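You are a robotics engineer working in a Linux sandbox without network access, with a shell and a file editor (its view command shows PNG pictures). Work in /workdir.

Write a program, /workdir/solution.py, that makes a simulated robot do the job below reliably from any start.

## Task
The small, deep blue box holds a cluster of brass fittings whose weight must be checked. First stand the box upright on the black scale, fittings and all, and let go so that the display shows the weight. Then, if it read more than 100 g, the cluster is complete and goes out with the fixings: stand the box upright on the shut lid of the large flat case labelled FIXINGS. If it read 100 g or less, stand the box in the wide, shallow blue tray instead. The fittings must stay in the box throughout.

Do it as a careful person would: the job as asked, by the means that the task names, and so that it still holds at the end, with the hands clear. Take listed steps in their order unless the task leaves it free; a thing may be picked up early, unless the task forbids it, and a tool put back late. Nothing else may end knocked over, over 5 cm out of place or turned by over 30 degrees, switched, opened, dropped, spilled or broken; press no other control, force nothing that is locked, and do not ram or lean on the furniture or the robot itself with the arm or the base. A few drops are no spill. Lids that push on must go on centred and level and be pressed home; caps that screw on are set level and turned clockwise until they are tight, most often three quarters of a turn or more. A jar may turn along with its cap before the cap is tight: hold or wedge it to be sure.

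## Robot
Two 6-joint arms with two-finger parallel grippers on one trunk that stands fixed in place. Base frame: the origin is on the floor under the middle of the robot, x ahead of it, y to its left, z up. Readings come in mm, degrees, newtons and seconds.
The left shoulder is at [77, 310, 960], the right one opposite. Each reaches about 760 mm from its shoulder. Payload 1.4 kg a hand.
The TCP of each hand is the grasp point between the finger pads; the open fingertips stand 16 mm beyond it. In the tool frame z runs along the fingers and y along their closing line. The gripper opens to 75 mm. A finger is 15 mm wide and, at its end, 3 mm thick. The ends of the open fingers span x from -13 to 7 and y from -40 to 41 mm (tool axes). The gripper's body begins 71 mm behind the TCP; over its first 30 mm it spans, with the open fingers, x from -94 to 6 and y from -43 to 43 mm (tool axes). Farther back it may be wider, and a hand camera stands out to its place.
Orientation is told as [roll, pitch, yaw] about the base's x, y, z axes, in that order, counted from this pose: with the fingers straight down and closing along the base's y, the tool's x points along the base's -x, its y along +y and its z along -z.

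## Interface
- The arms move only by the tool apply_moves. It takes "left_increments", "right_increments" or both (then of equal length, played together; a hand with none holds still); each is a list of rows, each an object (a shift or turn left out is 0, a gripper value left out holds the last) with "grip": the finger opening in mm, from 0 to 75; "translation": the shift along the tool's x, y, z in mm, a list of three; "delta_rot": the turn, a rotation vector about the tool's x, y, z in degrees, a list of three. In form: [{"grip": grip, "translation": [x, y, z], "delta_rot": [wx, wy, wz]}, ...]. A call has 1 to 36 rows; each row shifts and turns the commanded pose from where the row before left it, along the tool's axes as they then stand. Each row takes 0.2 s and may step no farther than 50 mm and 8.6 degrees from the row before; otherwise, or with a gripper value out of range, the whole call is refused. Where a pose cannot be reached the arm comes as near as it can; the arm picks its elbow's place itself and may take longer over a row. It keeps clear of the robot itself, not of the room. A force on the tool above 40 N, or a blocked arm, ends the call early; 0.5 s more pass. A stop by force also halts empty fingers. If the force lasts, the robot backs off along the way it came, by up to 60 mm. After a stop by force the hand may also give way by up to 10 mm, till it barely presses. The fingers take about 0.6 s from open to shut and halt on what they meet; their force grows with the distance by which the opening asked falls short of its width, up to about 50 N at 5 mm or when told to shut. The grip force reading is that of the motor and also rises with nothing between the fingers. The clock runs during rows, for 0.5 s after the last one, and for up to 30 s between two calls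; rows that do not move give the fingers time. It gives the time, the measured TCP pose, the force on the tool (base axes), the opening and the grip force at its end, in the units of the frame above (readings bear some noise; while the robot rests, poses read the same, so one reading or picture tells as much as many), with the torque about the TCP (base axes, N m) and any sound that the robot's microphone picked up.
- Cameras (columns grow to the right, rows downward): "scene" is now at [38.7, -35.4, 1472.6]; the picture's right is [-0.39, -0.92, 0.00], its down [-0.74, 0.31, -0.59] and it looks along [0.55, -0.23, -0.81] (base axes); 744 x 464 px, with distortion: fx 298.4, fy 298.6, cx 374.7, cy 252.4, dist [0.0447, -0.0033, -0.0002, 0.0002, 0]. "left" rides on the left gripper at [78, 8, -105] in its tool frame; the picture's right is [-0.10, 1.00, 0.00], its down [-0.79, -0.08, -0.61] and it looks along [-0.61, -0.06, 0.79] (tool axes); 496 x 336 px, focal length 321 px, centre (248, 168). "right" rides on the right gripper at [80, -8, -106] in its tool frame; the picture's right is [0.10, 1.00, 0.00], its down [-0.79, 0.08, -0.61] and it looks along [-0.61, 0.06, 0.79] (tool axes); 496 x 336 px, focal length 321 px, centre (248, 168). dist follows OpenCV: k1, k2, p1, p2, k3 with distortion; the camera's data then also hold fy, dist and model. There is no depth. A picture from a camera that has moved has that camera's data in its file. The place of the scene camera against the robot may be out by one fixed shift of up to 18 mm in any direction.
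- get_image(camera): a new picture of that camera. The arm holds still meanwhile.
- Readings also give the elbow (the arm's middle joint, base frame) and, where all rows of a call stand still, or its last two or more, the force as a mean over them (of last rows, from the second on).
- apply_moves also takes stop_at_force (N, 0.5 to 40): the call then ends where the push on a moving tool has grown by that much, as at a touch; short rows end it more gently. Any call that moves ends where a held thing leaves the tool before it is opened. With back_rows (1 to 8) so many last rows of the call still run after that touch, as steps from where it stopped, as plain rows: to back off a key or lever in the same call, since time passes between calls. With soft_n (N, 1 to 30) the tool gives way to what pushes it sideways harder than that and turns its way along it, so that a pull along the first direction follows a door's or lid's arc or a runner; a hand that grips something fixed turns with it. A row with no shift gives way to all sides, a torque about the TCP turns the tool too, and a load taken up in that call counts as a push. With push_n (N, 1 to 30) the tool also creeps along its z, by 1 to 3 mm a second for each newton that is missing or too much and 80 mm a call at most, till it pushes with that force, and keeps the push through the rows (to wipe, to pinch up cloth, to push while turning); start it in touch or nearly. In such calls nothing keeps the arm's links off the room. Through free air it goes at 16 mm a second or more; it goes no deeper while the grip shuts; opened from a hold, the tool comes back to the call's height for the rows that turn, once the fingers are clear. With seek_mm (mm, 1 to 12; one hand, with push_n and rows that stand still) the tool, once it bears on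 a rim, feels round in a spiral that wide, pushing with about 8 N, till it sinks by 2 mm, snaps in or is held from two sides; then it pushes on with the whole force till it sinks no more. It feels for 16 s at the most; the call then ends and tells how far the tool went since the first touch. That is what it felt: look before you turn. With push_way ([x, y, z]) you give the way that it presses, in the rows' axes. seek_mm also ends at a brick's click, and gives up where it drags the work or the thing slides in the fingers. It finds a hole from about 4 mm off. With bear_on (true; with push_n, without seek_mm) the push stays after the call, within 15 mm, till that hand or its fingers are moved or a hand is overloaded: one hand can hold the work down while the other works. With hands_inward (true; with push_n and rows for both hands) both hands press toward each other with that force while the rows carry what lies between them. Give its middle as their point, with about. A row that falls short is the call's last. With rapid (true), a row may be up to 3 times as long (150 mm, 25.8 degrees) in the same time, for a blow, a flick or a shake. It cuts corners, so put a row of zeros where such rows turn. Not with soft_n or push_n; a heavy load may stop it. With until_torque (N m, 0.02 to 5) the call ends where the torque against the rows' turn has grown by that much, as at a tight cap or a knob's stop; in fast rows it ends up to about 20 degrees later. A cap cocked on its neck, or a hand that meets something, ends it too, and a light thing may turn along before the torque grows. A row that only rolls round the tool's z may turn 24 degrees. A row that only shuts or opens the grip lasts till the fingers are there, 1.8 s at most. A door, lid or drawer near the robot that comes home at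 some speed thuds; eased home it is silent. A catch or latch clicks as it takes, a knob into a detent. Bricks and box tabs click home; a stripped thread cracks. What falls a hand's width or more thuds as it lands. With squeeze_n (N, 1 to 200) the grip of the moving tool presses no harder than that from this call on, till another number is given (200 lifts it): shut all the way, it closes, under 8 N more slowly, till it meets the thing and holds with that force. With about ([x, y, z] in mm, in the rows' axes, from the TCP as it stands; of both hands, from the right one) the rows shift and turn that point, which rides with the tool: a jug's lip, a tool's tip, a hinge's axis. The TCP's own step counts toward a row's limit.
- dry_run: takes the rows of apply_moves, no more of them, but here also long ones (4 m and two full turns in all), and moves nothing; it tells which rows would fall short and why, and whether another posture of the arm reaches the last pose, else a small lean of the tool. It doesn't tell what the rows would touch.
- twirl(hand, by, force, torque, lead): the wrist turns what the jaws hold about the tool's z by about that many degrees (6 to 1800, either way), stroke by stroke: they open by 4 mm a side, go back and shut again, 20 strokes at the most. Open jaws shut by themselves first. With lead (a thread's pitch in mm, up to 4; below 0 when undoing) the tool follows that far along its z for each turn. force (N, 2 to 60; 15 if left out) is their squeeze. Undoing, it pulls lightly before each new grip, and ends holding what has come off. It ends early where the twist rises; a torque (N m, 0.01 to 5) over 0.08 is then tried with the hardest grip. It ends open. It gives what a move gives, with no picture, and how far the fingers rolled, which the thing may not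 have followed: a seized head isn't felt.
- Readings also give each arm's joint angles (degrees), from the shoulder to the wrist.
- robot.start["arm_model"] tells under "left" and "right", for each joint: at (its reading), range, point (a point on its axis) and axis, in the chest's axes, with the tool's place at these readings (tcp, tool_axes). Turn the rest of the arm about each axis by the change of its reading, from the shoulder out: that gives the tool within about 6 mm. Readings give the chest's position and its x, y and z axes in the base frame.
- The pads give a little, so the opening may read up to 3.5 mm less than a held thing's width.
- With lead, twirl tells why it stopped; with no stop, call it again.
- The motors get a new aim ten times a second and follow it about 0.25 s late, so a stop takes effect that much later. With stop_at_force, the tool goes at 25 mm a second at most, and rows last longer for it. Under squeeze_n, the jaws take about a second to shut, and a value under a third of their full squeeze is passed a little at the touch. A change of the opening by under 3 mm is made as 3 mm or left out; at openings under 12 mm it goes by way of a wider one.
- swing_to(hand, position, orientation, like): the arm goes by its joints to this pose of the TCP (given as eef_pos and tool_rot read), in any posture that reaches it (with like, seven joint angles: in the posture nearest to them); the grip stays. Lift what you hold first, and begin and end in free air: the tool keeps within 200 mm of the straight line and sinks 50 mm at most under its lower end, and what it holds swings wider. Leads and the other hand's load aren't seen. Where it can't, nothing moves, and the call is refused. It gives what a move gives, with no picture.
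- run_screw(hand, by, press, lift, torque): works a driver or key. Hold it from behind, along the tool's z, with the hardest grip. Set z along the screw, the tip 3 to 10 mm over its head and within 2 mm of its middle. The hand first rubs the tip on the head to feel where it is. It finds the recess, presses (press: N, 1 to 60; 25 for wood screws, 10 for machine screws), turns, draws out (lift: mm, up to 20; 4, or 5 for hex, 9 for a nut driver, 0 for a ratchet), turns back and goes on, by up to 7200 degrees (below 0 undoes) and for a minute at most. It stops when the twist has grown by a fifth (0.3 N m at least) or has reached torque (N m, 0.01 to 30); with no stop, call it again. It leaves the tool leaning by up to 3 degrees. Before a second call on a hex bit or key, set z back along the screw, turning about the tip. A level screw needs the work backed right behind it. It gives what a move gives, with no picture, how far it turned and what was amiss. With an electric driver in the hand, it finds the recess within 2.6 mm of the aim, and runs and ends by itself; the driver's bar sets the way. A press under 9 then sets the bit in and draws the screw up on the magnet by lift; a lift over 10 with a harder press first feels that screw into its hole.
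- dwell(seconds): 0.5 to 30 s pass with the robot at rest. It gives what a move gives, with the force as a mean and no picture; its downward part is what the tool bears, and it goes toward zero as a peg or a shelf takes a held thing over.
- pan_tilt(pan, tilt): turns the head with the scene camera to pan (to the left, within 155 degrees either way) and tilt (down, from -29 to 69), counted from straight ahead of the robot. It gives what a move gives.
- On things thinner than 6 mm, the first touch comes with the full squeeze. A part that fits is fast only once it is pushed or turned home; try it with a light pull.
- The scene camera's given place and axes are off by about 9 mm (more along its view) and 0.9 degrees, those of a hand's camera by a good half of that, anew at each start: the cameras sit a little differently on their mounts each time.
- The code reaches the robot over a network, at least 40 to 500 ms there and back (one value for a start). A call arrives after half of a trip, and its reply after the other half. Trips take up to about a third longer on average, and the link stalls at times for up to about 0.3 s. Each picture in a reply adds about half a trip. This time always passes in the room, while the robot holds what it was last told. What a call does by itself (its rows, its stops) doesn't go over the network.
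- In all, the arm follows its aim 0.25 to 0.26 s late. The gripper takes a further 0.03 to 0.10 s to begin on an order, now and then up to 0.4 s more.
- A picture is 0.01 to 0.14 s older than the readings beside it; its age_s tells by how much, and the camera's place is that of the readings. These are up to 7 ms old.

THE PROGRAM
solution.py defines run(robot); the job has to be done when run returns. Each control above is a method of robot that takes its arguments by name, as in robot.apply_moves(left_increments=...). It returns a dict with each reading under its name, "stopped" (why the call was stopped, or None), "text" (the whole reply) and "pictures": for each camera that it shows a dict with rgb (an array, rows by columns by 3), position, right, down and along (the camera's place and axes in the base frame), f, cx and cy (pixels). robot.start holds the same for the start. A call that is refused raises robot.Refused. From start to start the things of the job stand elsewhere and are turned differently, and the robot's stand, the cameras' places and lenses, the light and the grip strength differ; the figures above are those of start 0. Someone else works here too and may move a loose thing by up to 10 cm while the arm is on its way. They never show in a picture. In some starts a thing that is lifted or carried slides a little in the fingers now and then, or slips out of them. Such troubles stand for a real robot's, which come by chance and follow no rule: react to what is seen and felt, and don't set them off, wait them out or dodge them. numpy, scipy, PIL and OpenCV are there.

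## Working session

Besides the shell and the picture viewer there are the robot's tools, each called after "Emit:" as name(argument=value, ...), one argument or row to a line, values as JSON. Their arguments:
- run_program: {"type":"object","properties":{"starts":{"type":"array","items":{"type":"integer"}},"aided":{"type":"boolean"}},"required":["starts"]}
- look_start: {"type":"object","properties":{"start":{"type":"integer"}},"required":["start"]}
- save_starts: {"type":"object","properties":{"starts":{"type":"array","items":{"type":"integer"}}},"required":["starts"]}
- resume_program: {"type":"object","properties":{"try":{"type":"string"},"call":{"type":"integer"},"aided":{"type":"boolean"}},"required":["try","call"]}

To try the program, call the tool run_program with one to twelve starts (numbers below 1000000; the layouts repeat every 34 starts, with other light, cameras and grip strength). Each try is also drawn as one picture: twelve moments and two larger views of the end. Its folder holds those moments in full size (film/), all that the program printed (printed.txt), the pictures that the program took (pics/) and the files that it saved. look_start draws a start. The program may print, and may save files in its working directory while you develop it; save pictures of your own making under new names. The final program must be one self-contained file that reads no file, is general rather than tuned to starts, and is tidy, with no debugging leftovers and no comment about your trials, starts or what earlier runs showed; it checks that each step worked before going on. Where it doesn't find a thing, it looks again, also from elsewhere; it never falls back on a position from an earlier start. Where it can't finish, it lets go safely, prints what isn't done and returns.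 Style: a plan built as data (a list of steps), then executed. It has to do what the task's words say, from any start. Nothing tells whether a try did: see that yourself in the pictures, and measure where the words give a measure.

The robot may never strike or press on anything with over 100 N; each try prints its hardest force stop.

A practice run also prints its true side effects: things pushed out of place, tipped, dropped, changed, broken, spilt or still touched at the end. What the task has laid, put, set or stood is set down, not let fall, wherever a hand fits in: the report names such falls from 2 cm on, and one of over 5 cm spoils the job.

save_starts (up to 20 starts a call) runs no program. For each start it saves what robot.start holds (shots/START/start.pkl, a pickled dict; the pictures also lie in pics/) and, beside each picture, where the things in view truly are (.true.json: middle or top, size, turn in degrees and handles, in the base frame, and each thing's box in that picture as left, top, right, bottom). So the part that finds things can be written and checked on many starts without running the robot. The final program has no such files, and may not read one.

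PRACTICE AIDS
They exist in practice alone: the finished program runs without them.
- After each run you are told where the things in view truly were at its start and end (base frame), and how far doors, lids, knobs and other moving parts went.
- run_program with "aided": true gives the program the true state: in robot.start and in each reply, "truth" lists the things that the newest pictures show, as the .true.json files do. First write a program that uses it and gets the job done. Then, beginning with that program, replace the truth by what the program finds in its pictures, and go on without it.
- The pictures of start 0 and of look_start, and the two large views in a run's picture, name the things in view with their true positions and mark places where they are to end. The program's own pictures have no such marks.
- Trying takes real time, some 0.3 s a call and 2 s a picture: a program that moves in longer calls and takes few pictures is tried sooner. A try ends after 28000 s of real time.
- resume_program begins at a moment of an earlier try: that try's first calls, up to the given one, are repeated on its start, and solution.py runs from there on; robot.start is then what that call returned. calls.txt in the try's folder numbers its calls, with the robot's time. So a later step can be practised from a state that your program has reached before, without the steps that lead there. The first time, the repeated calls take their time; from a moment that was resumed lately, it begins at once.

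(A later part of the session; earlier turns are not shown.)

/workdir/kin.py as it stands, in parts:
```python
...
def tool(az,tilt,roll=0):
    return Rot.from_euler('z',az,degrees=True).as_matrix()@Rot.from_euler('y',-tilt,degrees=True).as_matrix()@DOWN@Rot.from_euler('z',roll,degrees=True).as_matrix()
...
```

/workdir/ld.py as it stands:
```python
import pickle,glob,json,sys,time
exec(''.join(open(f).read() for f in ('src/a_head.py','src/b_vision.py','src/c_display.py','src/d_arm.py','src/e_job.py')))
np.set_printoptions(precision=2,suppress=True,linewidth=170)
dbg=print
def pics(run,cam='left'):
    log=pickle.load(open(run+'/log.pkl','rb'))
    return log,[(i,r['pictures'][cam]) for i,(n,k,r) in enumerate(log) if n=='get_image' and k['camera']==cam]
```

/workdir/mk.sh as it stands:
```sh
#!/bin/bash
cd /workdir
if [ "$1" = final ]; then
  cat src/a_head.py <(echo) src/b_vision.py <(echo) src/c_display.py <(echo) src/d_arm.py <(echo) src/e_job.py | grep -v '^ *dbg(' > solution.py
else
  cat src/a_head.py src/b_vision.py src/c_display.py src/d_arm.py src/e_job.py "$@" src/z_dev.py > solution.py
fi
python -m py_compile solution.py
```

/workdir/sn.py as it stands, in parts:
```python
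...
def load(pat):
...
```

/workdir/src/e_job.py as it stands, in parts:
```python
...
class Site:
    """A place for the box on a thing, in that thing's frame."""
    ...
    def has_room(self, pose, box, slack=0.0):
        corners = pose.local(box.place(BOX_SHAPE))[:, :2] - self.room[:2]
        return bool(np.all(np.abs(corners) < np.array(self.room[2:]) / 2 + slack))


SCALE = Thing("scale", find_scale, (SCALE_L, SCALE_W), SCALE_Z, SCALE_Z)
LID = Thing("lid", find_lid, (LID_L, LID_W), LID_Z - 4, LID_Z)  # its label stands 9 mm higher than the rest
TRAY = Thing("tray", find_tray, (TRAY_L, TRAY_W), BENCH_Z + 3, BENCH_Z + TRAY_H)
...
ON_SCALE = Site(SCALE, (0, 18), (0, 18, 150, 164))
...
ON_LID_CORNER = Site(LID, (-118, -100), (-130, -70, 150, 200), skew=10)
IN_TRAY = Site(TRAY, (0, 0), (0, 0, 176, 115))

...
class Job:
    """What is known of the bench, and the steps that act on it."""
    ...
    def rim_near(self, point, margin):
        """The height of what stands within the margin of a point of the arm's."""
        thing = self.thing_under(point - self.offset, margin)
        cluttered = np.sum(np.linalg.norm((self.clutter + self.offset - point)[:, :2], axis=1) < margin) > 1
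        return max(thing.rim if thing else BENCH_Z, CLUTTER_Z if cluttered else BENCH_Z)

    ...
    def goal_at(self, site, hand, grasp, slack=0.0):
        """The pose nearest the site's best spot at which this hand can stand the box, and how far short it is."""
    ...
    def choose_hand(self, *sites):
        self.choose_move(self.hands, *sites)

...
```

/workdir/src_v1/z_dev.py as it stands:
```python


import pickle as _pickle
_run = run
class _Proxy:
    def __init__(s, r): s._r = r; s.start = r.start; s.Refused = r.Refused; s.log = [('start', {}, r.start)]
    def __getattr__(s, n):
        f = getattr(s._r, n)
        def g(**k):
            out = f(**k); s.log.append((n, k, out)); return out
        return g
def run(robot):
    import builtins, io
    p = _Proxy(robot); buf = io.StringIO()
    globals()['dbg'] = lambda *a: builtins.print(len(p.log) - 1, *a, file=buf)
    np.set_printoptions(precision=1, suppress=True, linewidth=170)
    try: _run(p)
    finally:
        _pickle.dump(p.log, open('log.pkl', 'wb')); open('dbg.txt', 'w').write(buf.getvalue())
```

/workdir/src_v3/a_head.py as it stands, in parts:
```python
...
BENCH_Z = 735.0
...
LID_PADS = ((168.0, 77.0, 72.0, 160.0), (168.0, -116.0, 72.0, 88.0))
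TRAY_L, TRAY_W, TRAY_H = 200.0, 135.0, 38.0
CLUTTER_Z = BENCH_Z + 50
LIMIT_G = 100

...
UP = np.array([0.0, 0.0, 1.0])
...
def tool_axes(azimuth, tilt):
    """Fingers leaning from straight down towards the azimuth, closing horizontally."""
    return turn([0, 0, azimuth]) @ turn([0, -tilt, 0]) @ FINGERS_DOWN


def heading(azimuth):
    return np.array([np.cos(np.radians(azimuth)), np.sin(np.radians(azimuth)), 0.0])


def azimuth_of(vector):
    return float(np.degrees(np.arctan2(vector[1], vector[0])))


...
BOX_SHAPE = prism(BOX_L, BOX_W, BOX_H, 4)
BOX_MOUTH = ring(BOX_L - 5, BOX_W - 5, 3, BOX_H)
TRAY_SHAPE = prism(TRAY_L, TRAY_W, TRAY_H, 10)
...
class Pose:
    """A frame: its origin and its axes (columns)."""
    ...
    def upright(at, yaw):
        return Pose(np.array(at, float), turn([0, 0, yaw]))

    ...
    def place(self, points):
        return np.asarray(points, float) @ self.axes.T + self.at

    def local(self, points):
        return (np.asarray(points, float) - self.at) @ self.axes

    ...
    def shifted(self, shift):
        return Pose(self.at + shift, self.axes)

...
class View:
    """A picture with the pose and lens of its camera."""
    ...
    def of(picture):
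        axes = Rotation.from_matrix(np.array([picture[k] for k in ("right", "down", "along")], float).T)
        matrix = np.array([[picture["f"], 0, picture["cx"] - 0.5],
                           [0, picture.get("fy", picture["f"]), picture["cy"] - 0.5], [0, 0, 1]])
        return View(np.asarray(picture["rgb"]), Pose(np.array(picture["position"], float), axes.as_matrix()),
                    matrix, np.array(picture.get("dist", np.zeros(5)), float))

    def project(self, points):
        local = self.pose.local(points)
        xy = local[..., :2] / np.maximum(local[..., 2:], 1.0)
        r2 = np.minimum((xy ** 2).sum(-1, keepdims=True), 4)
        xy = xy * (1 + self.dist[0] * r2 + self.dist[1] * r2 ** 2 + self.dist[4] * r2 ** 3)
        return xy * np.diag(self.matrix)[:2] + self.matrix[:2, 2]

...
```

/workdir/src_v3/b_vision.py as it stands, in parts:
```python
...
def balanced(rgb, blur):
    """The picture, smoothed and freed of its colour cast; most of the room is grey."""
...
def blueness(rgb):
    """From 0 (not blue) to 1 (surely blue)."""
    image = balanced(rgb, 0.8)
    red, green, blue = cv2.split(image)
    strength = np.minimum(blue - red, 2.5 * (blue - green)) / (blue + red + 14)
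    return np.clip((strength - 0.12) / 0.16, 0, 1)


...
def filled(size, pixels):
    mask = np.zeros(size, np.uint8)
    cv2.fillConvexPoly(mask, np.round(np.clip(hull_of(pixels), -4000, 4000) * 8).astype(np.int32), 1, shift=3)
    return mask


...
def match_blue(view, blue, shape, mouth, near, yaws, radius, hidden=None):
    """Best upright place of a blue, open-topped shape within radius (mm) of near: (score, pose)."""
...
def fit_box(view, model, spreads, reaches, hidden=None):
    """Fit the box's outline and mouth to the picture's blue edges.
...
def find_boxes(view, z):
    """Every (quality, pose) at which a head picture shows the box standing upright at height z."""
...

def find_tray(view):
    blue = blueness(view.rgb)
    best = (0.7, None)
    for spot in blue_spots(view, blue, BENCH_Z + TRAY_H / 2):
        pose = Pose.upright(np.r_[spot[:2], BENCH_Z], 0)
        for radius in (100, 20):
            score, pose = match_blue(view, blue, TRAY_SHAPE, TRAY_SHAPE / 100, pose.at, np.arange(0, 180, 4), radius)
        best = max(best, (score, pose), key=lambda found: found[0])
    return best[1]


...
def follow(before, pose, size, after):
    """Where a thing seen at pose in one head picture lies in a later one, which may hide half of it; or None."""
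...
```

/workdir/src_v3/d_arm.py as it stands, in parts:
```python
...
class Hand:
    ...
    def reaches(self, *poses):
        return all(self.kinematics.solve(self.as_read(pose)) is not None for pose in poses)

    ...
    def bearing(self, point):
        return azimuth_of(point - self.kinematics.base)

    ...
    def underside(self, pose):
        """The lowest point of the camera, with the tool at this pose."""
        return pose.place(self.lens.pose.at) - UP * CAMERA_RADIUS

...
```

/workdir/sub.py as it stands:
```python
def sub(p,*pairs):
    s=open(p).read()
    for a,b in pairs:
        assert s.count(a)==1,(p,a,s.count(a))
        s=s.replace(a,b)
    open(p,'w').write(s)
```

```bash
cd /workdir && cat > t42.py <<'E'
exec(open('ld.py').read())
class R: pass
for s in range(34):
    r=R(); r.start=pickle.load(open(f'shots/{s}/start.pkl','rb'))
    T={t['name']:t for t in json.load(open(f'shots/{s}/pics/000_scene.true.json'))['things']}
    j=Job(r); out=[]; dbg=lambda *a: out.append(a)
    b=np.array(T['junction box']['centre']); sc=T['mixing scale']; tr=T.get('parts tray')
    tray=b+[311,282,0]
    j.places={SCALE:Pose.upright(np.r_[sc['centre'][:2],753],sc['yaw']),LID:Pose.upright(b+[59,-396,40],-135),TRAY:Pose.upright(np.r_[tray[:2],735],135)}
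    j.clutter=b+[-116,-145,0]+np.array([57*heading(a) for a in range(0,360,5)])
    j.box_seen=Pose.upright(b-UP*35,135); txt=f"{s} {tr and (np.array(tr['centre'])-b,tr['yaw'],tr['size'])}"
    for sites in ((ON_SCALE,),(IN_TRAY,)):
        try: j.choose_hand(*sites)
        except Setback as e: txt+=' FAIL'; break
        g,sh=j.goal_at(j.site,j.hand,j.grasp); o=out[-1]
        txt+=f' {o[2][0]}:{o[4]}/{-o[3][0]:.0f}/{o[3][2]:.0f}/{sh}'; j.box_seen=g
    print(txt, round(np.linalg.norm(tray[:2]-[77,310])))
E
python3 t42.py; grep -h "head box\|follow (200" runs/020_start112/dbg.txt | head -3
```

```text
0 None l:36/-0/32/0 FAIL 718
1 None l:20/-0/32/0 FAIL 728
2 None l:50/-0/32/0 FAIL 718
3 None l:36/-0/32/0 FAIL 758
4 None l:50/-0/32/0 FAIL 798
5 None l:36/-0/32/0 FAIL 788
6 None l:36/-0/32/0 FAIL 758
7 None l:36/-0/32/0 FAIL 758
8 None l:28/-0/32/0 FAIL 758
9 None l:43/-0/32/0 FAIL 788
10 None l:20/-0/32/0 FAIL 728
11 None l:43/-0/32/0 FAIL 798
12 None l:36/-0/32/0 FAIL 758
13 None l:36/-0/32/0 FAIL 758
14 None l:43/-0/32/0 FAIL 758
15 None l:28/-0/32/0 FAIL 728
16 None l:50/12/32/0 FAIL 827
17 None l:50/-0/32/0 FAIL 827
18 None l:20/-0/32/0 FAIL 718
19 None l:43/-0/32/0 FAIL 751
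20 None l:28/-0/32/0 FAIL 718
21 None l:36/-0/32/0 FAIL 718
22 None l:43/-0/32/0 FAIL 788
23 None l:28/-0/32/0 FAIL 718
24 None l:36/-0/32/0 FAIL 728
25 None l:28/-0/32/0 FAIL 728
26 None l:43/-0/32/0 FAIL 771
27 None l:43/-0/32/0 FAIL 718
28 None l:50/-0/32/0 FAIL 788
29 None l:36/-0/32/0 FAIL 728
30 None l:36/-0/32/0 FAIL 718
31 None l:28/-0/32/0 FAIL 751
32 None l:43/-0/32/0 FAIL 758
33 None l:50/-0/32/0 FAIL 758
8 head box 753.0 0.78 0.87 [455.  147.4 753. ] 136
8 head box 738.0 0.76 0.89 [464.1 151.1 738. ] 134
8 head box 806.0 0.73 0.52 [421.4 130.9 806. ] 133
```

```bash
cd /workdir && cat > t43.py <<'E'
exec(open('ld.py').read())
dbg=lambda *a:None
class R: pass
for s in (0,1,3,16):
    r=R(); r.start=pickle.load(open(f'shots/{s}/start.pkl','rb'))
    T={t['name']:t for t in json.load(open(f'shots/{s}/pics/000_scene.true.json'))['things']}
    j=Job(r); b=np.array(T['junction box']['centre']); sc=T['mixing scale']; tray=b+[311,282,0]
    j.places={SCALE:Pose.upright(np.r_[sc['centre'][:2],753],sc['yaw']),LID:Pose.upright(b+[59,-396,40],-135),TRAY:Pose.upright(np.r_[tray[:2],735],135)}
    j.clutter=b+[-116,-145,0]+np.array([57*heading(a) for a in range(0,360,5)])
    h=[h for h in j.hands if h.side=='left'][0]; print(s,'bearing',h.bearing(tray),'base',h.kinematics.base)
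    for tilt,back,height in ((50,12,53),(55,12,53),(60,12,53),(63,12,53),(63,24,53),(70,24,53)):
        g=Pose(np.array([-back,0.,height]),tool_axes(0,tilt)); yaw=h.bearing(tray); row=''
        for short in range(0,64,8):
            goal=Pose.upright(np.r_[tray[:2],738]-short*heading(yaw),yaw); tool=goal@g; cam=h.underside(tool)
            row+=' '+('R' if IN_TRAY.has_room(j.places[TRAY],goal) else '-')+('C' if cam[2]>max(j.rim_near(cam,22)+6,747) else '-')+('L' if h.reaches(tool) else '-')+('H' if h.reaches(tool.shifted(UP*77)) else '-')
        print(tilt,back,height,row,round(cam[2]))
E
python3 t43.py; python3 - <<'E'
import pickle,glob
for f in glob.glob('/workdir/runs/015_start2[0-3]/log.pkl'):
    for n,k,r in pickle.load(open(f,'rb')):
        t=[x for x in r.get('truth',[]) if 'tray' in x['name']]
        if t: print(t); break
E
```

```text
0 bearing 6.315242760176454 base [ 60.  300.1 919. ]
50 12 53  RC-- -C-- -C-- -C-- -C-- -CL- -CL- -CLH 776
55 12 53  RC-- -C-- -C-- -CL- -CLH -CLH -CLH -CLH 764
60 12 53  RC-- -C-- -CLH -CLH -CLH -CLH -CLH -CLH 753
63 12 53  R--- --LH --LH --LH --LH --LH --LH --LH 746
63 24 53  R-LH --LH --LH --LH --LH --LH --LH --LH 746
70 24 53  R-LH --LH --LH --LH --LH --LH --LH --LH 731
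1 bearing 11.731350173096759 base [ 60.  300.2 919.1]
50 12 53  RC-- -C-- -C-- -C-- -C-- -C-- -C-- -CL- 775
55 12 53  RC-- -C-- -C-- -C-- -C-- -CL- -CLH -CLH 764
60 12 53  RC-- -C-- -C-- -CLH -CLH -CLH -CLH -CLH 752
63 12 53  R--- ---- --LH --LH --LH --LH --LH --LH 746
63 24 53  R--- --LH --LH --LH --LH --LH --LH --LH 746
70 24 53  R-LH --LH --LH --LH --LH --LH --LH --LH 730
3 bearing 8.674287786328609 base [ 60.1 300.  919.2]
50 12 53  RC-- -C-- -C-- -C-- -C-- -C-- -C-- -C-- 774
55 12 53  RC-- -C-- -C-- -C-- -C-- -C-- -C-- -C-- 763
60 12 53  RC-- -C-- -C-- -C-- -C-- -C-- -C-- -CLH 751
63 12 53  R--- ---- ---- ---- ---- ---- --LH --LH 744
63 24 53  R--- ---- ---- ---- --L- --LH --LH --LH 744
70 24 53  R--- ---- --LH --LH --LH --LH --LH --LH 729
16 bearing 7.963300094246078 base [ 59.9 299.9 919.1]
50 12 53  RC-- -C-- -C-- -C-- -C-- -C-- -C-- -C-- 775
55 12 53  RC-- -C-- -C-- -C-- -C-- -C-- -C-- -C-- 764
60 12 53  RC-- -C-- -C-- -C-- -C-- -C-- -C-- -C-- 752
63 12 53  R--- ---- ---- ---- ---- ---- ---- ---- 746
63 24 53  R--- ---- ---- ---- ---- ---- ---- ---- 746
70 24 53  R--- ---- ---- ---- ---- ---- ---- ---- 730
[{'name': 'parts tray', 'centre': [792.0, 382.0, 752.0], 'size': [200.0, 140.0, 35.0], 'yaw': -135.0, 'tilt': 0, 'foot_top_z': [735.0, 770.0]}]
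```

```bash
cd /workdir && sed -i 's/np.r_\[tray\[:2\],735\],135)/np.r_[tray[:2],735],-135)/' t42.py t43.py && python3 t42.py | sed 's/None//' | tr '\n' '|'; echo; cat > t44.py <<'E'
exec(open('ld.py').read())
dbg=lambda *a:None
class R: pass
for s in (0,1,3,5,16):
    r=R(); r.start=pickle.load(open(f'shots/{s}/start.pkl','rb'))
    T={t['name']:t for t in json.load(open(f'shots/{s}/pics/000_scene.true.json'))['things']}
    j=Job(r); b=np.array(T['junction box']['centre']); sc=T['mixing scale']; tray=b+[311,282,0]
    j.places={SCALE:Pose.upright(np.r_[sc['centre'][:2],753],sc['yaw']),LID:Pose.upright(b+[59,-396,40],-135),TRAY:Pose.upright(np.r_[tray[:2],735],-135)}
    j.clutter=b+[-116,-145,0]+np.array([57*heading(a) for a in range(0,360,5)])
    h=[h for h in j.hands if h.side=='left'][0]; print(s,'bearing',h.bearing(tray))
    for tilt,back,height in ((55,12,46),(55,12,53),(60,12,53),(60,24,53),(63,24,53)):
        g=Pose(np.array([-back,0.,height]),tool_axes(0,tilt)); row=''
        for dy in (0,10,20,37):
            best=None
            for x,y in product(range(0,48,4),range(-32,33,4)):
                goal=Pose.upright(j.places[TRAY].place([x,y,3]),h.bearing(tray)+dy)
                if not IN_TRAY.has_room(j.places[TRAY],goal): continue
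                d=np.linalg.norm((goal.at-h.kinematics.base)[:2])
                if best is None or d<best[0]: best=(d,goal,x,y)
            d,goal,x,y=best; tool=goal@g; cam=h.underside(tool)
            row+=f'  {dy}:({x},{y})'+('C' if cam[2]>max(j.rim_near(cam,22)+6,747) else '-')+('L' if h.reaches(tool) else '-')+('H' if h.reaches(tool.shifted(UP*77)) else '-')
        print(tilt,back,height,row,round(cam[2]))
E
python3 t44.py
```

```text
0  l:36/-0/32/0 FAIL 718|1  l:20/-0/32/0 FAIL 728|2  l:50/-0/32/0 FAIL 718|3  l:36/-0/32/0 FAIL 758|4  l:50/-0/32/0 FAIL 798|5  l:36/-0/32/0 FAIL 788|6  l:36/-0/32/0 FAIL 758|7  l:36/-0/32/0 FAIL 758|8  l:28/-0/32/0 FAIL 758|9  l:43/-0/32/0 FAIL 788|10  l:20/-0/32/0 FAIL 728|11  l:43/-0/32/0 FAIL 798|12  l:36/-0/32/0 FAIL 758|13  l:36/-0/32/0 FAIL 758|14  l:43/-0/32/0 FAIL 758|15  l:28/-0/32/0 FAIL 728|16  l:50/12/32/0 FAIL 827|17  l:50/-0/32/0 FAIL 827|18  l:20/-0/32/0 FAIL 718|19  l:43/-0/32/0 FAIL 751|20  l:28/-0/32/0 FAIL 718|21  l:36/-0/32/0 FAIL 718|22  l:43/-0/32/0 FAIL 788|23  l:28/-0/32/0 FAIL 718|24  l:36/-0/32/0 FAIL 728|25  l:28/-0/32/0 FAIL 728|26  l:43/-0/32/0 FAIL 771|27  l:43/-0/32/0 FAIL 718|28  l:50/-0/32/0 FAIL 788|29  l:36/-0/32/0 FAIL 728|30  l:36/-0/32/0 FAIL 718|31  l:28/-0/32/0 FAIL 751|32  l:43/-0/32/0 FAIL 758|33  l:50/-0/32/0 FAIL 758|
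0 bearing 6.315242760176454
55 12 46   0:(32,-4)CL-  10:(32,-8)CL-  20:(32,-12)C--  37:(36,-24)C-- 757
55 12 53   0:(32,-4)CL-  10:(32,-8)CL-  20:(32,-12)C--  37:(36,-24)C-- 764
60 12 53   0:(32,-4)CLH  10:(32,-8)CLH  20:(32,-12)CLH  37:(36,-24)C-- 753
60 24 53   0:(32,-4)CLH  10:(32,-8)CLH  20:(32,-12)CLH  37:(36,-24)CL- 753
63 24 53   0:(32,-4)-LH  10:(32,-8)-LH  20:(32,-12)-LH  37:(36,-24)-LH 746
1 bearing 11.731350173096759
55 12 46   0:(32,-8)C--  10:(32,-12)---  20:(36,-16)---  37:(36,-24)--- 757
55 12 53   0:(32,-8)C--  10:(32,-12)C--  20:(36,-16)C--  37:(36,-24)C-- 764
60 12 53   0:(32,-8)CLH  10:(32,-12)-LH  20:(36,-16)-LH  37:(36,-24)--- 752
60 24 53   0:(32,-8)CLH  10:(32,-12)-LH  20:(36,-16)-LH  37:(36,-24)--- 752
63 24 53   0:(32,-8)-LH  10:(32,-12)-LH  20:(36,-16)-LH  37:(36,-24)--- 746
3 bearing 8.674287786328609
55 12 46   0:(32,-4)C--  10:(32,-8)---  20:(32,-16)---  37:(40,-24)--- 756
55 12 53   0:(32,-4)C--  10:(32,-8)C--  20:(32,-16)C--  37:(40,-24)C-- 763
60 12 53   0:(32,-4)C--  10:(32,-8)---  20:(32,-16)---  37:(40,-24)--- 751
60 24 53   0:(32,-4)C--  10:(32,-8)---  20:(32,-16)---  37:(40,-24)--- 751
63 24 53   0:(32,-4)---  10:(32,-8)---  20:(32,-16)---  37:(40,-24)--- 744
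5 bearing 5.773531416780522
55 12 46   0:(32,-4)C--  10:(32,-8)---  20:(32,-12)---  37:(36,-24)--- 757
55 12 53   0:(32,-4)C--  10:(32,-8)C--  20:(32,-12)C--  37:(36,-24)C-- 764
60 12 53   0:(32,-4)C--  10:(32,-8)---  20:(32,-12)---  37:(36,-24)--- 752
60 24 53   0:(32,-4)---  10:(32,-8)---  20:(32,-12)---  37:(36,-24)--- 752
63 24 53   0:(32,-4)---  10:(32,-8)---  20:(32,-12)---  37:(36,-24)--- 745
16 bearing 7.963300094246078
55 12 46   0:(32,-4)C--  10:(32,-8)C--  20:(32,-16)---  37:(40,-28)--- 757
55 12 53   0:(32,-4)C--  10:(32,-8)C--  20:(32,-16)C--  37:(40,-28)C-- 764
60 12 53   0:(32,-4)C--  10:(32,-8)C--  20:(32,-16)---  37:(40,-28)--- 752
60 24 53   0:(32,-4)C--  10:(32,-8)C--  20:(32,-16)---  37:(40,-28)--- 752
63 24 53   0:(32,-4)---  10:(32,-8)---  20:(32,-16)---  37:(40,-28)--- 746
```

```bash
cd /workdir && python3 - <<'E'
from sub import sub
sub('src/b_vision.py',
('''def find_tray(view):
    blue = blueness(view.rgb)''','''def find_tray(view):
    """The tray's foot, its x pointing away from the robot."""
    blue = blueness(view.rgb)'''),
('''        pose = Pose.upright(np.r_[spot[:2], BENCH_Z], 0)
        for radius in (100, 20):
            score, pose = match_blue(view, blue, TRAY_SHAPE, TRAY_SHAPE / 100, pose.at, np.arange(0, 180, 4), radius)
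''','''        pose, yaws = Pose.upright(np.r_[spot[:2], BENCH_Z], 0), azimuth_of(spot) + np.arange(-90, 90, 3)
        for radius in (100, 20):
            score, pose = match_blue(view, blue, TRAY_SHAPE, TRAY_SHAPE / 100, pose.at, yaws, radius)
'''))
sub('src/e_job.py',("IN_TRAY = Site(TRAY, (0, 0), (0, 0, 176, 115))","IN_TRAY = Site(TRAY, (-30, 6), (0, 0, 178, 118))"))
sub('src/a_head.py',("TRAY_L, TRAY_W, TRAY_H = 200.0, 135.0, 38.0","TRAY_L, TRAY_W, TRAY_H = 200.0, 140.0, 35.0"))
E
sed -i 's/np.r_\[tray\[:2\],735\],-135)/np.r_[tray[:2],735],45)/' t42.py; python3 t42.py | sed 's/None//' | tr '\n' '|'
cat > t45.py <<'E'
exec(open('ld.py').read())
dbg=lambda *a:None
for f in sorted(glob.glob('runs/020*/log.pkl')):
    log=pickle.load(open(f,'rb')); r=[r for n,k,r in log if n=='get_image' and k['camera']=='scene'][0]
    v=View.of(r['pictures']['scene']); t=find_tray(v); b=max(find_boxes(v,735),key=lambda x:x[0])[1]
    print(f[5:-8], t and (t.at-b.at-[311,282,0],round(t.yaw)))
E
python3 t45.py; ./mk.sh; sed -i 's/^LIMIT_G = 100/LIMIT_G = 200/' solution.py
```

```text
0  l:36/-0/32/0 l:60/-0/53/0 718|1  l:20/-0/32/0 l:60/12/53/0 728|2  l:50/-0/32/0 l:60/-0/53/0 718|3  l:36/-0/32/0 FAIL 758|4  l:50/-0/32/0 FAIL 798|5  l:36/-0/32/0 FAIL 788|6  l:36/-0/32/0 FAIL 758|7  l:36/-0/32/0 FAIL 758|8  l:28/-0/32/0 FAIL 758|9  l:43/-0/32/0 FAIL 788|10  l:20/-0/32/0 FAIL 728|11  l:43/-0/32/0 FAIL 798|12  l:36/-0/32/0 FAIL 758|13  l:36/-0/32/0 FAIL 758|14  l:43/-0/32/0 FAIL 758|15  l:28/-0/32/0 l:60/12/53/0 728|16  l:50/12/32/0 FAIL 827|17  l:50/-0/32/0 FAIL 827|18  l:20/-0/32/0 l:60/-0/53/0 718|19  l:43/-0/32/0 FAIL 751|20  l:28/-0/32/0 l:60/-0/53/0 718|21  l:36/-0/32/0 l:60/-0/53/0 718|22  l:43/-0/32/0 FAIL 788|23  l:28/-0/32/0 FAIL 718|24  l:36/-0/32/0 l:60/12/53/0 728|25  l:28/-0/32/0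 l:60/12/53/0 728|26  l:43/-0/32/0 FAIL 771|27  l:43/-0/32/0 l:60/-0/53/0 718|28  l:50/-0/32/0 FAIL 788|29  l:36/-0/32/0 l:60/12/53/0 728|30  l:36/-0/32/0 l:60/-0/53/0 718|31  l:28/-0/32/0 FAIL 751|32  l:43/-0/32/0 FAIL 758|33  l:50/-0/32/0 FAIL 758|020_start112 (array([-6.32, -9.  ,  0.  ]), 44)
020_start113 (array([4.91, 0.47, 0.  ]), 45)
020_start114 (array([-8.98, -6.32,  0.  ]), 41)
020_start115 (array([-11.91, -11.27,   0.  ]), 44)
020_start116 (array([3.03, 5.45, 0.  ]), 45)
020_start117 (array([ 2.44, -0.46,  0.  ]), 45)
020_start118 (array([-11.45,  -6.52,   0.  ]), 42)
020_start119 (array([-14.65, -10.05,   0.  ]), 40)
020_start120 (array([-13.64,  -1.69,   0.  ]), 45)
020_start121 (array([-15.39,  -6.74,   0.  ]), 44)
020_start122 (array([-6.66, -0.16,  0.  ]), 45)
020_start123 (array([-8.71,  5.59,  0.  ]), 48)
```

Emit:
run_program(
  starts=[0,1,2,16],
  aided=true,
)

```text
start 0: the program ran to its end; ended at 316 s after 223 calls; force stops 0; side effects: none; picture: runs/022_start0/film.png
truly, at the start (base frame, mm): junction box middle [480.0, 99.0, 770.0], turned 135.0 degrees; mixing scale middle [669.0, 151.0, 744.0], turned 120.0 degrees; organizer lid middle [539.0, -297.0, 799.0], turned to -0.0 degrees (shut 0.0, open 110.0); abrasive disc middle [272.0, -138.0, 766.0], turned 135.0 degrees; organizer latch middle [368.0, -227.0, 794.0], turned to -0.0 degrees (shut 0.0, open 70.0); abrasive disc carton middle [255.0, -163.0, 750.0], turned -135.0 degrees; masking tape roll middle [364.0, -46.0, 759.0], turned 135.0 degrees; corner bracket middle [463.0, -265.0, 759.0], turned 149.0 degrees; wire nut middle [407.0, -322.0, 751.0], turned -177.0 degrees; corner bracket middle [506.0, -223.0, 759.0], turned 164.0 degrees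; driver bit middle [562.0, -166.0, 742.0], turned 135.0 degrees; brass tee middle [492.0, 86.0, 746.0], turned 135.0 degrees; screw organizer middle [539.0, -298.0, 766.0], turned -135.0 degrees; brass elbow middle [460.0, 117.0, 746.0], turned 135.0 degrees; driver bit middle [604.0, -123.0, 742.0], turned 135.0 degrees; wire nut middle [520.0, -435.0, 751.0], turned 140.0 degrees
truly, at the end (base frame, mm): junction box middle [776.0, 358.0, 774.0], turned -175.0 degrees; mixing scale middle [669.0, 151.0, 744.0], turned 120.0 degrees; organizer lid middle [539.0, -297.0, 799.0], turned to -0.0 degrees (shut 0.0, open 110.0); wire nut middle [407.0, -322.0, 751.0], turned -177.0 degrees; wire nut middle [520.0, -435.0, 751.0], turned 140.0 degrees; organizer latch middle [368.0, -227.0, 794.0], turned to -0.0 degrees (shut 0.0, open 70.0)
truly, parts that move: organizer lid turns from 0 (shut) to 110 (open) degrees: -0 at the start, -0 to -0 on the way, -0 at the end; organizer latch turns from 0 (shut) to 70 (open) degrees: -0 at the start, -0 to -0 on the way, -0 at the end; mixing scale tare button slides from 0 (shut) to 2 (open) mm: -0 at the start, -0 to -0 on the way, -0 at the end
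The scale reads 130 g.
Setback: no upright box is to be seen.
Setback: no upright box is to be seen.
Setback: no upright box is to be seen.
Setback: no upright box is to be seen.
Setback: the way from the box to the tray is out of reach.
Setback: no upright box is to be seen.
Setback: no upright box is to be seen.
Setback: the way from the box to the tray is out of reach.
Setback: no upright box is to be seen.
Setback: no upright box is to be seen.
Setback: the way from the box to the tray is out of reach.
Setback: no upright box is to be seen.
Setback: no upright box is to be seen.
Setback: the way from the box to the tray is out of reach.
Setback: the way from the box to the tray is out of reach.
Stopped: it went amiss at every attempt. Not done: stand the box in the tray

start 1: the program ran to its end; ended at 332 s after 227 calls; force stops 0; side effects: none; picture: runs/022_start1/film.png
truly, at the start (base frame, mm): junction box middle [480.0, 170.0, 770.0], turned 135.0 degrees; mixing scale middle [602.0, 291.0, 744.0], turned 70.0 degrees; organizer lid middle [539.0, -226.0, 799.0], turned to -0.0 degrees (shut 0.0, open 110.0); organizer latch middle [368.0, -156.0, 794.0], turned to -0.0 degrees (shut 0.0, open 70.0); abrasive disc middle [272.0, -67.0, 766.0], turned 135.0 degrees; abrasive disc carton middle [255.0, -92.0, 750.0], turned -135.0 degrees; masking tape roll middle [364.0, 25.0, 759.0], turned 135.0 degrees; wire nut middle [407.0, -251.0, 751.0], turned -177.0 degrees; corner bracket middle [463.0, -194.0, 759.0], turned 149.0 degrees; brass tee middle [492.0, 157.0, 746.0], turned 135.0 degrees; corner bracket middle [506.0, -152.0, 759.0], turned 164.0 degrees; driver bit middle [562.0, -95.0, 742.0], turned 135.0 degrees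; screw organizer middle [539.0, -228.0, 766.0], turned -135.0 degrees; driver bit middle [604.0, -53.0, 742.0], turned 135.0 degrees; wire nut middle [520.0, -364.0, 751.0], turned 140.0 degrees; corner bracket middle [576.0, -308.0, 759.0], turned 142.0 degrees
truly, at the end (base frame, mm): junction box middle [769.0, 434.0, 774.0], turned -170.0 degrees; mixing scale middle [602.0, 291.0, 744.0], turned 70.0 degrees; organizer lid middle [539.0, -226.0, 799.0], turned to -0.0 degrees (shut 0.0, open 110.0)
truly, parts that move: organizer lid turns from 0 (shut) to 110 (open) degrees: -0 at the start, -0 to -0 on the way, -0 at the end; organizer latch turns from 0 (shut) to 70 (open) degrees: -0 at the start, -0 to -0 on the way, -0 at the end; mixing scale tare button slides from 0 (shut) to 2 (open) mm: -0 at the start, -0 to -0 on the way, -0 at the end
The scale reads 130 g.
Setback: no upright box is to be seen.
Setback: the way from the box to the tray is out of reach.
Setback: no upright box is to be seen.
Setback: no upright box is to be seen.
Setback: the way from the box to the tray is out of reach.
Setback: no upright box is to be seen.
Setback: no upright box is to be seen.
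Setback: the way from the box to the tray is out of reach.
Setback: no upright box is to be seen.
Setback: no upright box is to be seen.
Setback: no upright box is to be seen.
Setback: the way from the box to the tray is out of reach.
Setback: the way from the box to the tray is out of reach.
Setback: no upright box is to be seen.
Setback: no upright box is to be seen.
Stopped: it went amiss at every attempt. Not done: stand the box in the tray

start 2: the program ran to its end; ended at 280 s after 242 calls; force stops 0; side effects: none; picture: runs/022_start2/film.png
truly, at the start (base frame, mm): junction box middle [480.0, 99.0, 770.0], turned 135.0 degrees; mixing scale middle [702.0, 152.0, 744.0], turned -132.0 degrees; organizer lid middle [539.0, -297.0, 799.0], turned to -0.0 degrees (shut 0.0, open 110.0); organizer latch middle [368.0, -227.0, 794.0], turned to -0.0 degrees (shut 0.0, open 70.0); abrasive disc middle [272.0, -138.0, 766.0], turned 135.0 degrees; abrasive disc carton middle [255.0, -163.0, 750.0], turned -135.0 degrees; masking tape roll middle [364.0, -46.0, 759.0], turned 135.0 degrees; brass elbow middle [460.0, 117.0, 746.0], turned 135.0 degrees; wire nut middle [407.0, -322.0, 751.0], turned -177.0 degrees; corner bracket middle [463.0, -265.0, 759.0], turned 149.0 degrees; corner bracket middle [506.0, -223.0, 759.0], turned 164.0 degrees; brass tee middle [492.0, 86.0, 746.0], turned 135.0 degrees; screw organizer middle [539.0, -298.0, 766.0], turned -135.0 degrees; driver bit middle [562.0, -166.0, 742.0], turned 135.0 degrees; mixing scale tare button middle [602.0, 169.0, 754.0], slid to -0.0 (shut 0.0, open 2.0); driver bit middle [604.0, -123.0, 742.0], turned 135.0 degrees
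truly, at the end (base frame, mm): junction box middle [770.0, 356.0, 774.0], turned -175.0 degrees; mixing scale middle [702.0, 152.0, 744.0], turned -132.0 degrees; organizer lid middle [539.0, -297.0, 799.0], turned to -0.0 degrees (shut 0.0, open 110.0); wire nut middle [407.0, -322.0, 751.0], turned -177.0 degrees; wire nut middle [520.0, -435.0, 751.0], turned 140.0 degrees; organizer latch middle [368.0, -227.0, 794.0], turned to -0.0 degrees (shut 0.0, open 70.0)
truly, parts that move: organizer lid turns from 0 (shut) to 110 (open) degrees: -0 at the start, -0 to -0 on the way, -0 at the end; organizer latch turns from 0 (shut) to 70 (open) degrees: -0 at the start, -0 to -0 on the way, -0 at the end; mixing scale tare button slides from 0 (shut) to 2 (open) mm: -0 at the start, -0 to -0 on the way, -0 at the end
The scale reads 130 g.
Setback: no upright box is to be seen.
Setback: no upright box is to be seen.
Setback: no upright box is to be seen.
Setback: no upright box is to be seen.
Setback: no upright box is to be seen.
Setback: no upright box is to be seen.
Setback: no upright box is to be seen.
Setback: no upright box is to be seen.
Setback: no upright box is to be seen.
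Setback: no upright box is to be seen.
Setback: no upright box is to be seen.
Setback: no upright box is to be seen.
Setback: no upright box is to be seen.
Setback: no upright box is to be seen.
Setback: no upright box is to be seen.
Stopped: it went amiss at every attempt. Not done: stand the box in the tray

start 16: the program ran to its end; ended at 125 s after 86 calls; force stops 0; side effects: none; picture: runs/022_start16/film.png
truly, at the start (base frame, mm): junction box middle [586.0, 135.0, 770.0], turned 135.0 degrees; mixing scale middle [754.0, 218.0, 744.0], turned 32.0 degrees; organizer lid middle [645.0, -261.0, 799.0], turned to -0.0 degrees (shut 0.0, open 110.0); abrasive disc middle [378.0, -103.0, 766.0], turned 135.0 degrees; abrasive disc carton middle [361.0, -127.0, 750.0], turned -135.0 degrees; organizer latch middle [474.0, -191.0, 794.0], turned to -0.0 degrees (shut 0.0, open 70.0); masking tape roll middle [470.0, -11.0, 759.0], turned 135.0 degrees; wire nut middle [513.0, -286.0, 751.0], turned -177.0 degrees
truly, at the end (base frame, mm): junction box middle [743.0, 225.0, 788.0], turned 175.0 degrees; mixing scale middle [754.0, 218.0, 744.0], turned 32.0 degrees; organizer lid middle [645.0, -261.0, 799.0], turned to -0.0 degrees (shut 0.0, open 110.0)
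truly, parts that move: organizer lid turns from 0 (shut) to 110 (open) degrees: -0 at the start, -0 to -0 on the way, -0 at the end; organizer latch turns from 0 (shut) to 70 (open) degrees: -0 at the start, -0 to -0 on the way, -0 at the end; mixing scale tare button slides from 0 (shut) to 2 (open) mm: -0 at the start, -0 to -0 on the way, -0 at the end
The scale reads 130 g.
Setback: the way from the box to the tray is out of reach.
Setback: the way from the box to the tray is out of reach.
Setback: the way from the box to the tray is out of reach.
Setback: the way from the box to the tray is out of reach.
Setback: the way from the box to the tray is out of reach.
Setback: the way from the box to the tray is out of reach.
Setback: the way from the box to the tray is out of reach.
Setback: the way from the box to the tray is out of reach.
Setback: the way from the box to the tray is out of reach.
Setback: the way from the box to the tray is out of reach.
Setback: the way from the box to the tray is out of reach.
Setback: the way from the box to the tray is out of reach.
Setback: the way from the box to the tray is out of reach.
Setback: the way from the box to the tray is out of reach.
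Setback: the way from the box to the tray is out of reach.
Stopped: it went amiss at every attempt. Not done: stand the box in the tray
```

```bash
cd /workdir && ./mk.sh; cat > t46.py <<'E'
exec(open('ld.py').read())
ims=[]
for s in (0,1,2):
    log=pickle.load(open(f'runs/022_start{s}/log.pkl','rb')); d=open(f'runs/022_start{s}/dbg.txt').read().split('\n')
    n=[int(l.split()[0]) for l in d if 'landed' in l][-1]
    print([l[:110] for l in d if n-1<=int((l+' 0').split()[0])<=n+8][:14])
    for i,r in [(i,r) for i,(nm,k,r) in enumerate(log) if nm=='get_image' and k['camera']=='scene' and i>n][0:3:2]:
        v=View.of(r['pictures']['scene']); t=[x for x in r['truth'] if x['name']=='junction box'][0]
        c=v.project(np.array(t['centre'])).astype(int); crop=v.rgb[max(c[1]-50,0):max(c[1]-50,0)+100,c[0]-60:c[0]+60,::-1]
        ims.append(cv2.resize(crop,None,fx=3,fy=3,interpolation=cv2.INTER_CUBIC))
cv2.imwrite('v/tray.png',np.vstack([np.hstack(ims[0::2]),np.hstack(ims[1::2])]))
E
python3 t46.py
```

```text
['89 landed [777.4 359.5 744. ] [-0.1 -0.3  4.8] [-3.9 -6.6 -2.3 -0.5 -0.5] pressing [-3.8 -2.3  1.9]', '92 STEP survey', '95 follow (170.0, 220.0) 0.73 0.73 (array([0., 0., 0.]), 0)', '95 follow (412.0, 336.0) 0.95 0.95 (array([0., 0., 0.]), 0)', '95 follow (200.0, 140.0) 0.61 0.61 (array([0., 0., 0.]), 0)', '95 head box 806.0 0.55 0.55 [710.  355.1 806. ] 46', '97 follow (170.0, 220.0) 0.26 0.71 (array([-2.6, -8.1,  0. ]), 0)', '97 follow (412.0, 336.0) 0.23 0.88 (array([ 0. , -8.5,  0. ]), 0)', '97 follow (200.0, 140.0) 0.27 0.55 (array([-4.2, -8.5,  0. ]), 0)', '97 head box 753.0 0.55 0.42 [807.6 402.5 753. ] 180', '97 head box 738.0 0.56 0.5 [813.4 407.2 738. ] 180', '97 head box 735.0 0.56 0.55 [806.1 398.6 735. ] -171']
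['89 landed [770.7 434.4 743.7] [ 0.3 -1.7 10.8] [-2.9 -5.3 -3.3 -1.2 -0.5 -0.2] pressing [-1.6 -2.5  5.2]', '92 STEP survey', '95 follow (170.0, 220.0) 0.78 0.78 (array([0., 0., 0.]), 0)', '95 follow (412.0, 336.0) 0.96 0.96 (array([0., 0., 0.]), 0)', '95 follow (200.0, 140.0) 0.56 0.56 (array([0., 0., 0.]), 0)', '97 follow (170.0, 220.0) 0.71 0.71 (array([0., 0., 0.]), 0)', '97 follow (412.0, 336.0) 0.92 0.92 (array([0., 0., 0.]), 0)', '97 follow (200.0, 140.0) 0.56 0.56 (array([0., 0., 0.]), 0)']
['88 landed [769.  361.4 743.1] [0.3 0.  5.1] [ 1.4 -2.  -6.1 -0.7 -0.8 -0.4] pressing [ 0.7 -2.3  4.8]', '91 STEP survey', '94 follow (170.0, 220.0) 0.97 0.97 (array([0., 0., 0.]), 0)', '94 follow (412.0, 336.0) 0.99 0.99 (array([0., 0., 0.]), 0)', '94 follow (200.0, 140.0) 0.57 0.58 (array([-2.1, -2.2,  0. ]), 0)', '96 follow (170.0, 220.0) 0.8 0.91 (array([2.1, 2.1, 0. ]), 0)', '96 follow (412.0, 336.0) 0.87 0.92 (array([2.1, 2.1, 0. ]), 0)', '96 follow (200.0, 140.0) 0.55 0.56 (array([2.1, 2.2, 0. ]), 0)']
```

View /workdir/v/tray.png

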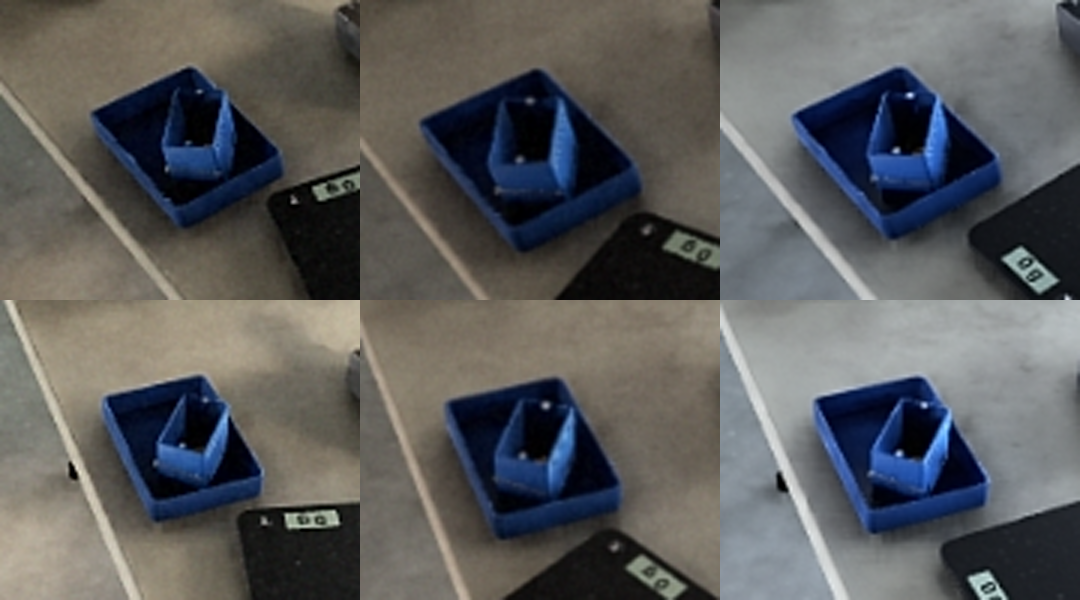

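```bash
cd /workdir && cat > t47.py <<'E'
exec(open('ld.py').read())
dbg=lambda *a:None
def brighter(view,tray,p):
    shine=balanced(view.rgb,0.6)[...,2]
    inside=filled(shine.shape,view.project(tray.place(TRAY_SHAPE)))>0
    low,high=np.percentile(shine[inside],p)
    return blueness(view.rgb)*np.clip((shine-low)/(high-low+1),0,1)
def test(v,t,p):
    blue=brighter(v,t,p); pose=t.shifted(UP*3)
    for radius in (70,20): score,pose=match_blue(v,blue,BOX_SHAPE,BOX_MOUTH,pose.at,np.arange(0,180,10),radius)
    model=lambda x:Pose.upright(pose.at+[x[0],x[1],0],pose.yaw+x[2])
    x,share=fit_box(v,model,np.array([20.,20,20]),(3,2,2))
    return round(score,2),round(float(share),2),t.local(model(x).at)[:2].round().tolist(),round(model(x).yaw)
full=[];empty=[]
for f in sorted(glob.glob('runs/022_start[012]/log.pkl')+glob.glob('runs/020*/log.pkl')+glob.glob('runs/019*/log.pkl')):
    log=pickle.load(open(f,'rb')); P=[(i,View.of(r['pictures']['scene'])) for i,(nm,k,r) in enumerate(log) if nm=='get_image' and k['camera']=='scene']
    t=find_tray(P[0][1]); empty.append((P[0][1],t))
    if '022' in f: full+=[(v,follow(P[0][1],t,(200,140),v)) for i,v in P if i>92][:5]
for p in ((40,85),(50,80),(35,70)):
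    print(p); print(' full',[test(v,t,p) for v,t in full if t]); print(' empty',sorted([test(v,t,p)[:2] for v,t in empty])[-8:])
E
python3 t47.py
```

```text
(40, 85)
 full [(0.55, 0.83, [-7.0, -17.0], 8), (0.56, 0.7, [-7.0, -17.0], 9), (0.55, 0.91, [-10.0, -15.0], 4), (0.56, 0.88, [-5.0, -15.0], 5), (0.55, 0.8, [-7.0, -16.0], 5), (0.51, 0.78, [-1.0, -7.0], 10), (0.5, 0.68, [0.0, -3.0], 8), (0.53, 0.84, [5.0, -16.0], 12), (0.52, 0.82, [-5.0, -6.0], 10), (0.53, 0.74, [1.0, -5.0], 8), (0.51, 0.82, [-13.0, -15.0], 3), (0.51, 0.8, [-9.0, -14.0], 3), (0.53, 0.83, [-14.0, -13.0], 3), (0.52, 0.89, [2.0, -26.0], 8), (0.52, 0.84, [-9.0, -19.0], 4)]
 empty [(0.43, 0.5), (0.45, 0.43), (0.46, 0.41), (0.46, 0.41), (0.47, 0.38), (0.49, 0.41), (0.49, 0.55), (0.51, 0.52)]
(50, 80)
 full [(0.56, 0.83, [-7.0, -17.0], 8), (0.58, 0.7, [-7.0, -17.0], 9), (0.57, 0.91, [-10.0, -15.0], 4), (0.59, 0.88, [-5.0, -15.0], 5), (0.56, 0.8, [-7.0, -16.0], 5), (0.52, 0.78, [-1.0, -7.0], 10), (0.52, 0.68, [0.0, -3.0], 8), (0.53, 0.84, [5.0, -16.0], 12), (0.53, 0.82, [-5.0, -6.0], 10), (0.55, 0.74, [1.0, -5.0], 8), (0.52, 0.84, [-14.0, -15.0], 3), (0.53, 0.8, [-9.0, -14.0], 3), (0.54, 0.83, [-14.0, -13.0], 3), (0.54, 0.89, [2.0, -26.0], 8), (0.55, 0.84, [-9.0, -19.0], 4)]
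 empty [(0.45, 0.46), (0.45, 0.5), (0.47, 0.41), (0.48, 0.38), (0.48, 0.48), (0.49, 0.47), (0.5, 0.41), (0.53, 0.42)]
(35, 70)
 full [(0.59, 0.83, [-7.0, -17.0], 8), (0.6, 0.7, [-7.0, -17.0], 9), (0.6, 0.91, [-10.0, -15.0], 4), (0.6, 0.88, [-5.0, -15.0], 5), (0.59, 0.8, [-7.0, -16.0], 5), (0.53, 0.78, [-1.0, -7.0], 10), (0.52, 0.68, [0.0, -3.0], 8), (0.55, 0.86, [-0.0, -12.0], 12), (0.54, 0.82, [-5.0, -6.0], 10), (0.55, 0.74, [1.0, -5.0], 8), (0.53, 0.82, [-13.0, -15.0], 3), (0.51, 0.75, [-9.0, -14.0], -177), (0.56, 0.83, [-14.0, -13.0], 3), (0.54, 0.72, [1.0, -26.0], -170), (0.54, 0.84, [-9.0, -19.0], 4)]
 empty [(0.56, 0.41), (0.57, 0.41), (0.57, 0.41), (0.57, 0.47), (0.58, 0.38), (0.58, 0.41), (0.58, 0.49), (0.61, 0.52)]
```

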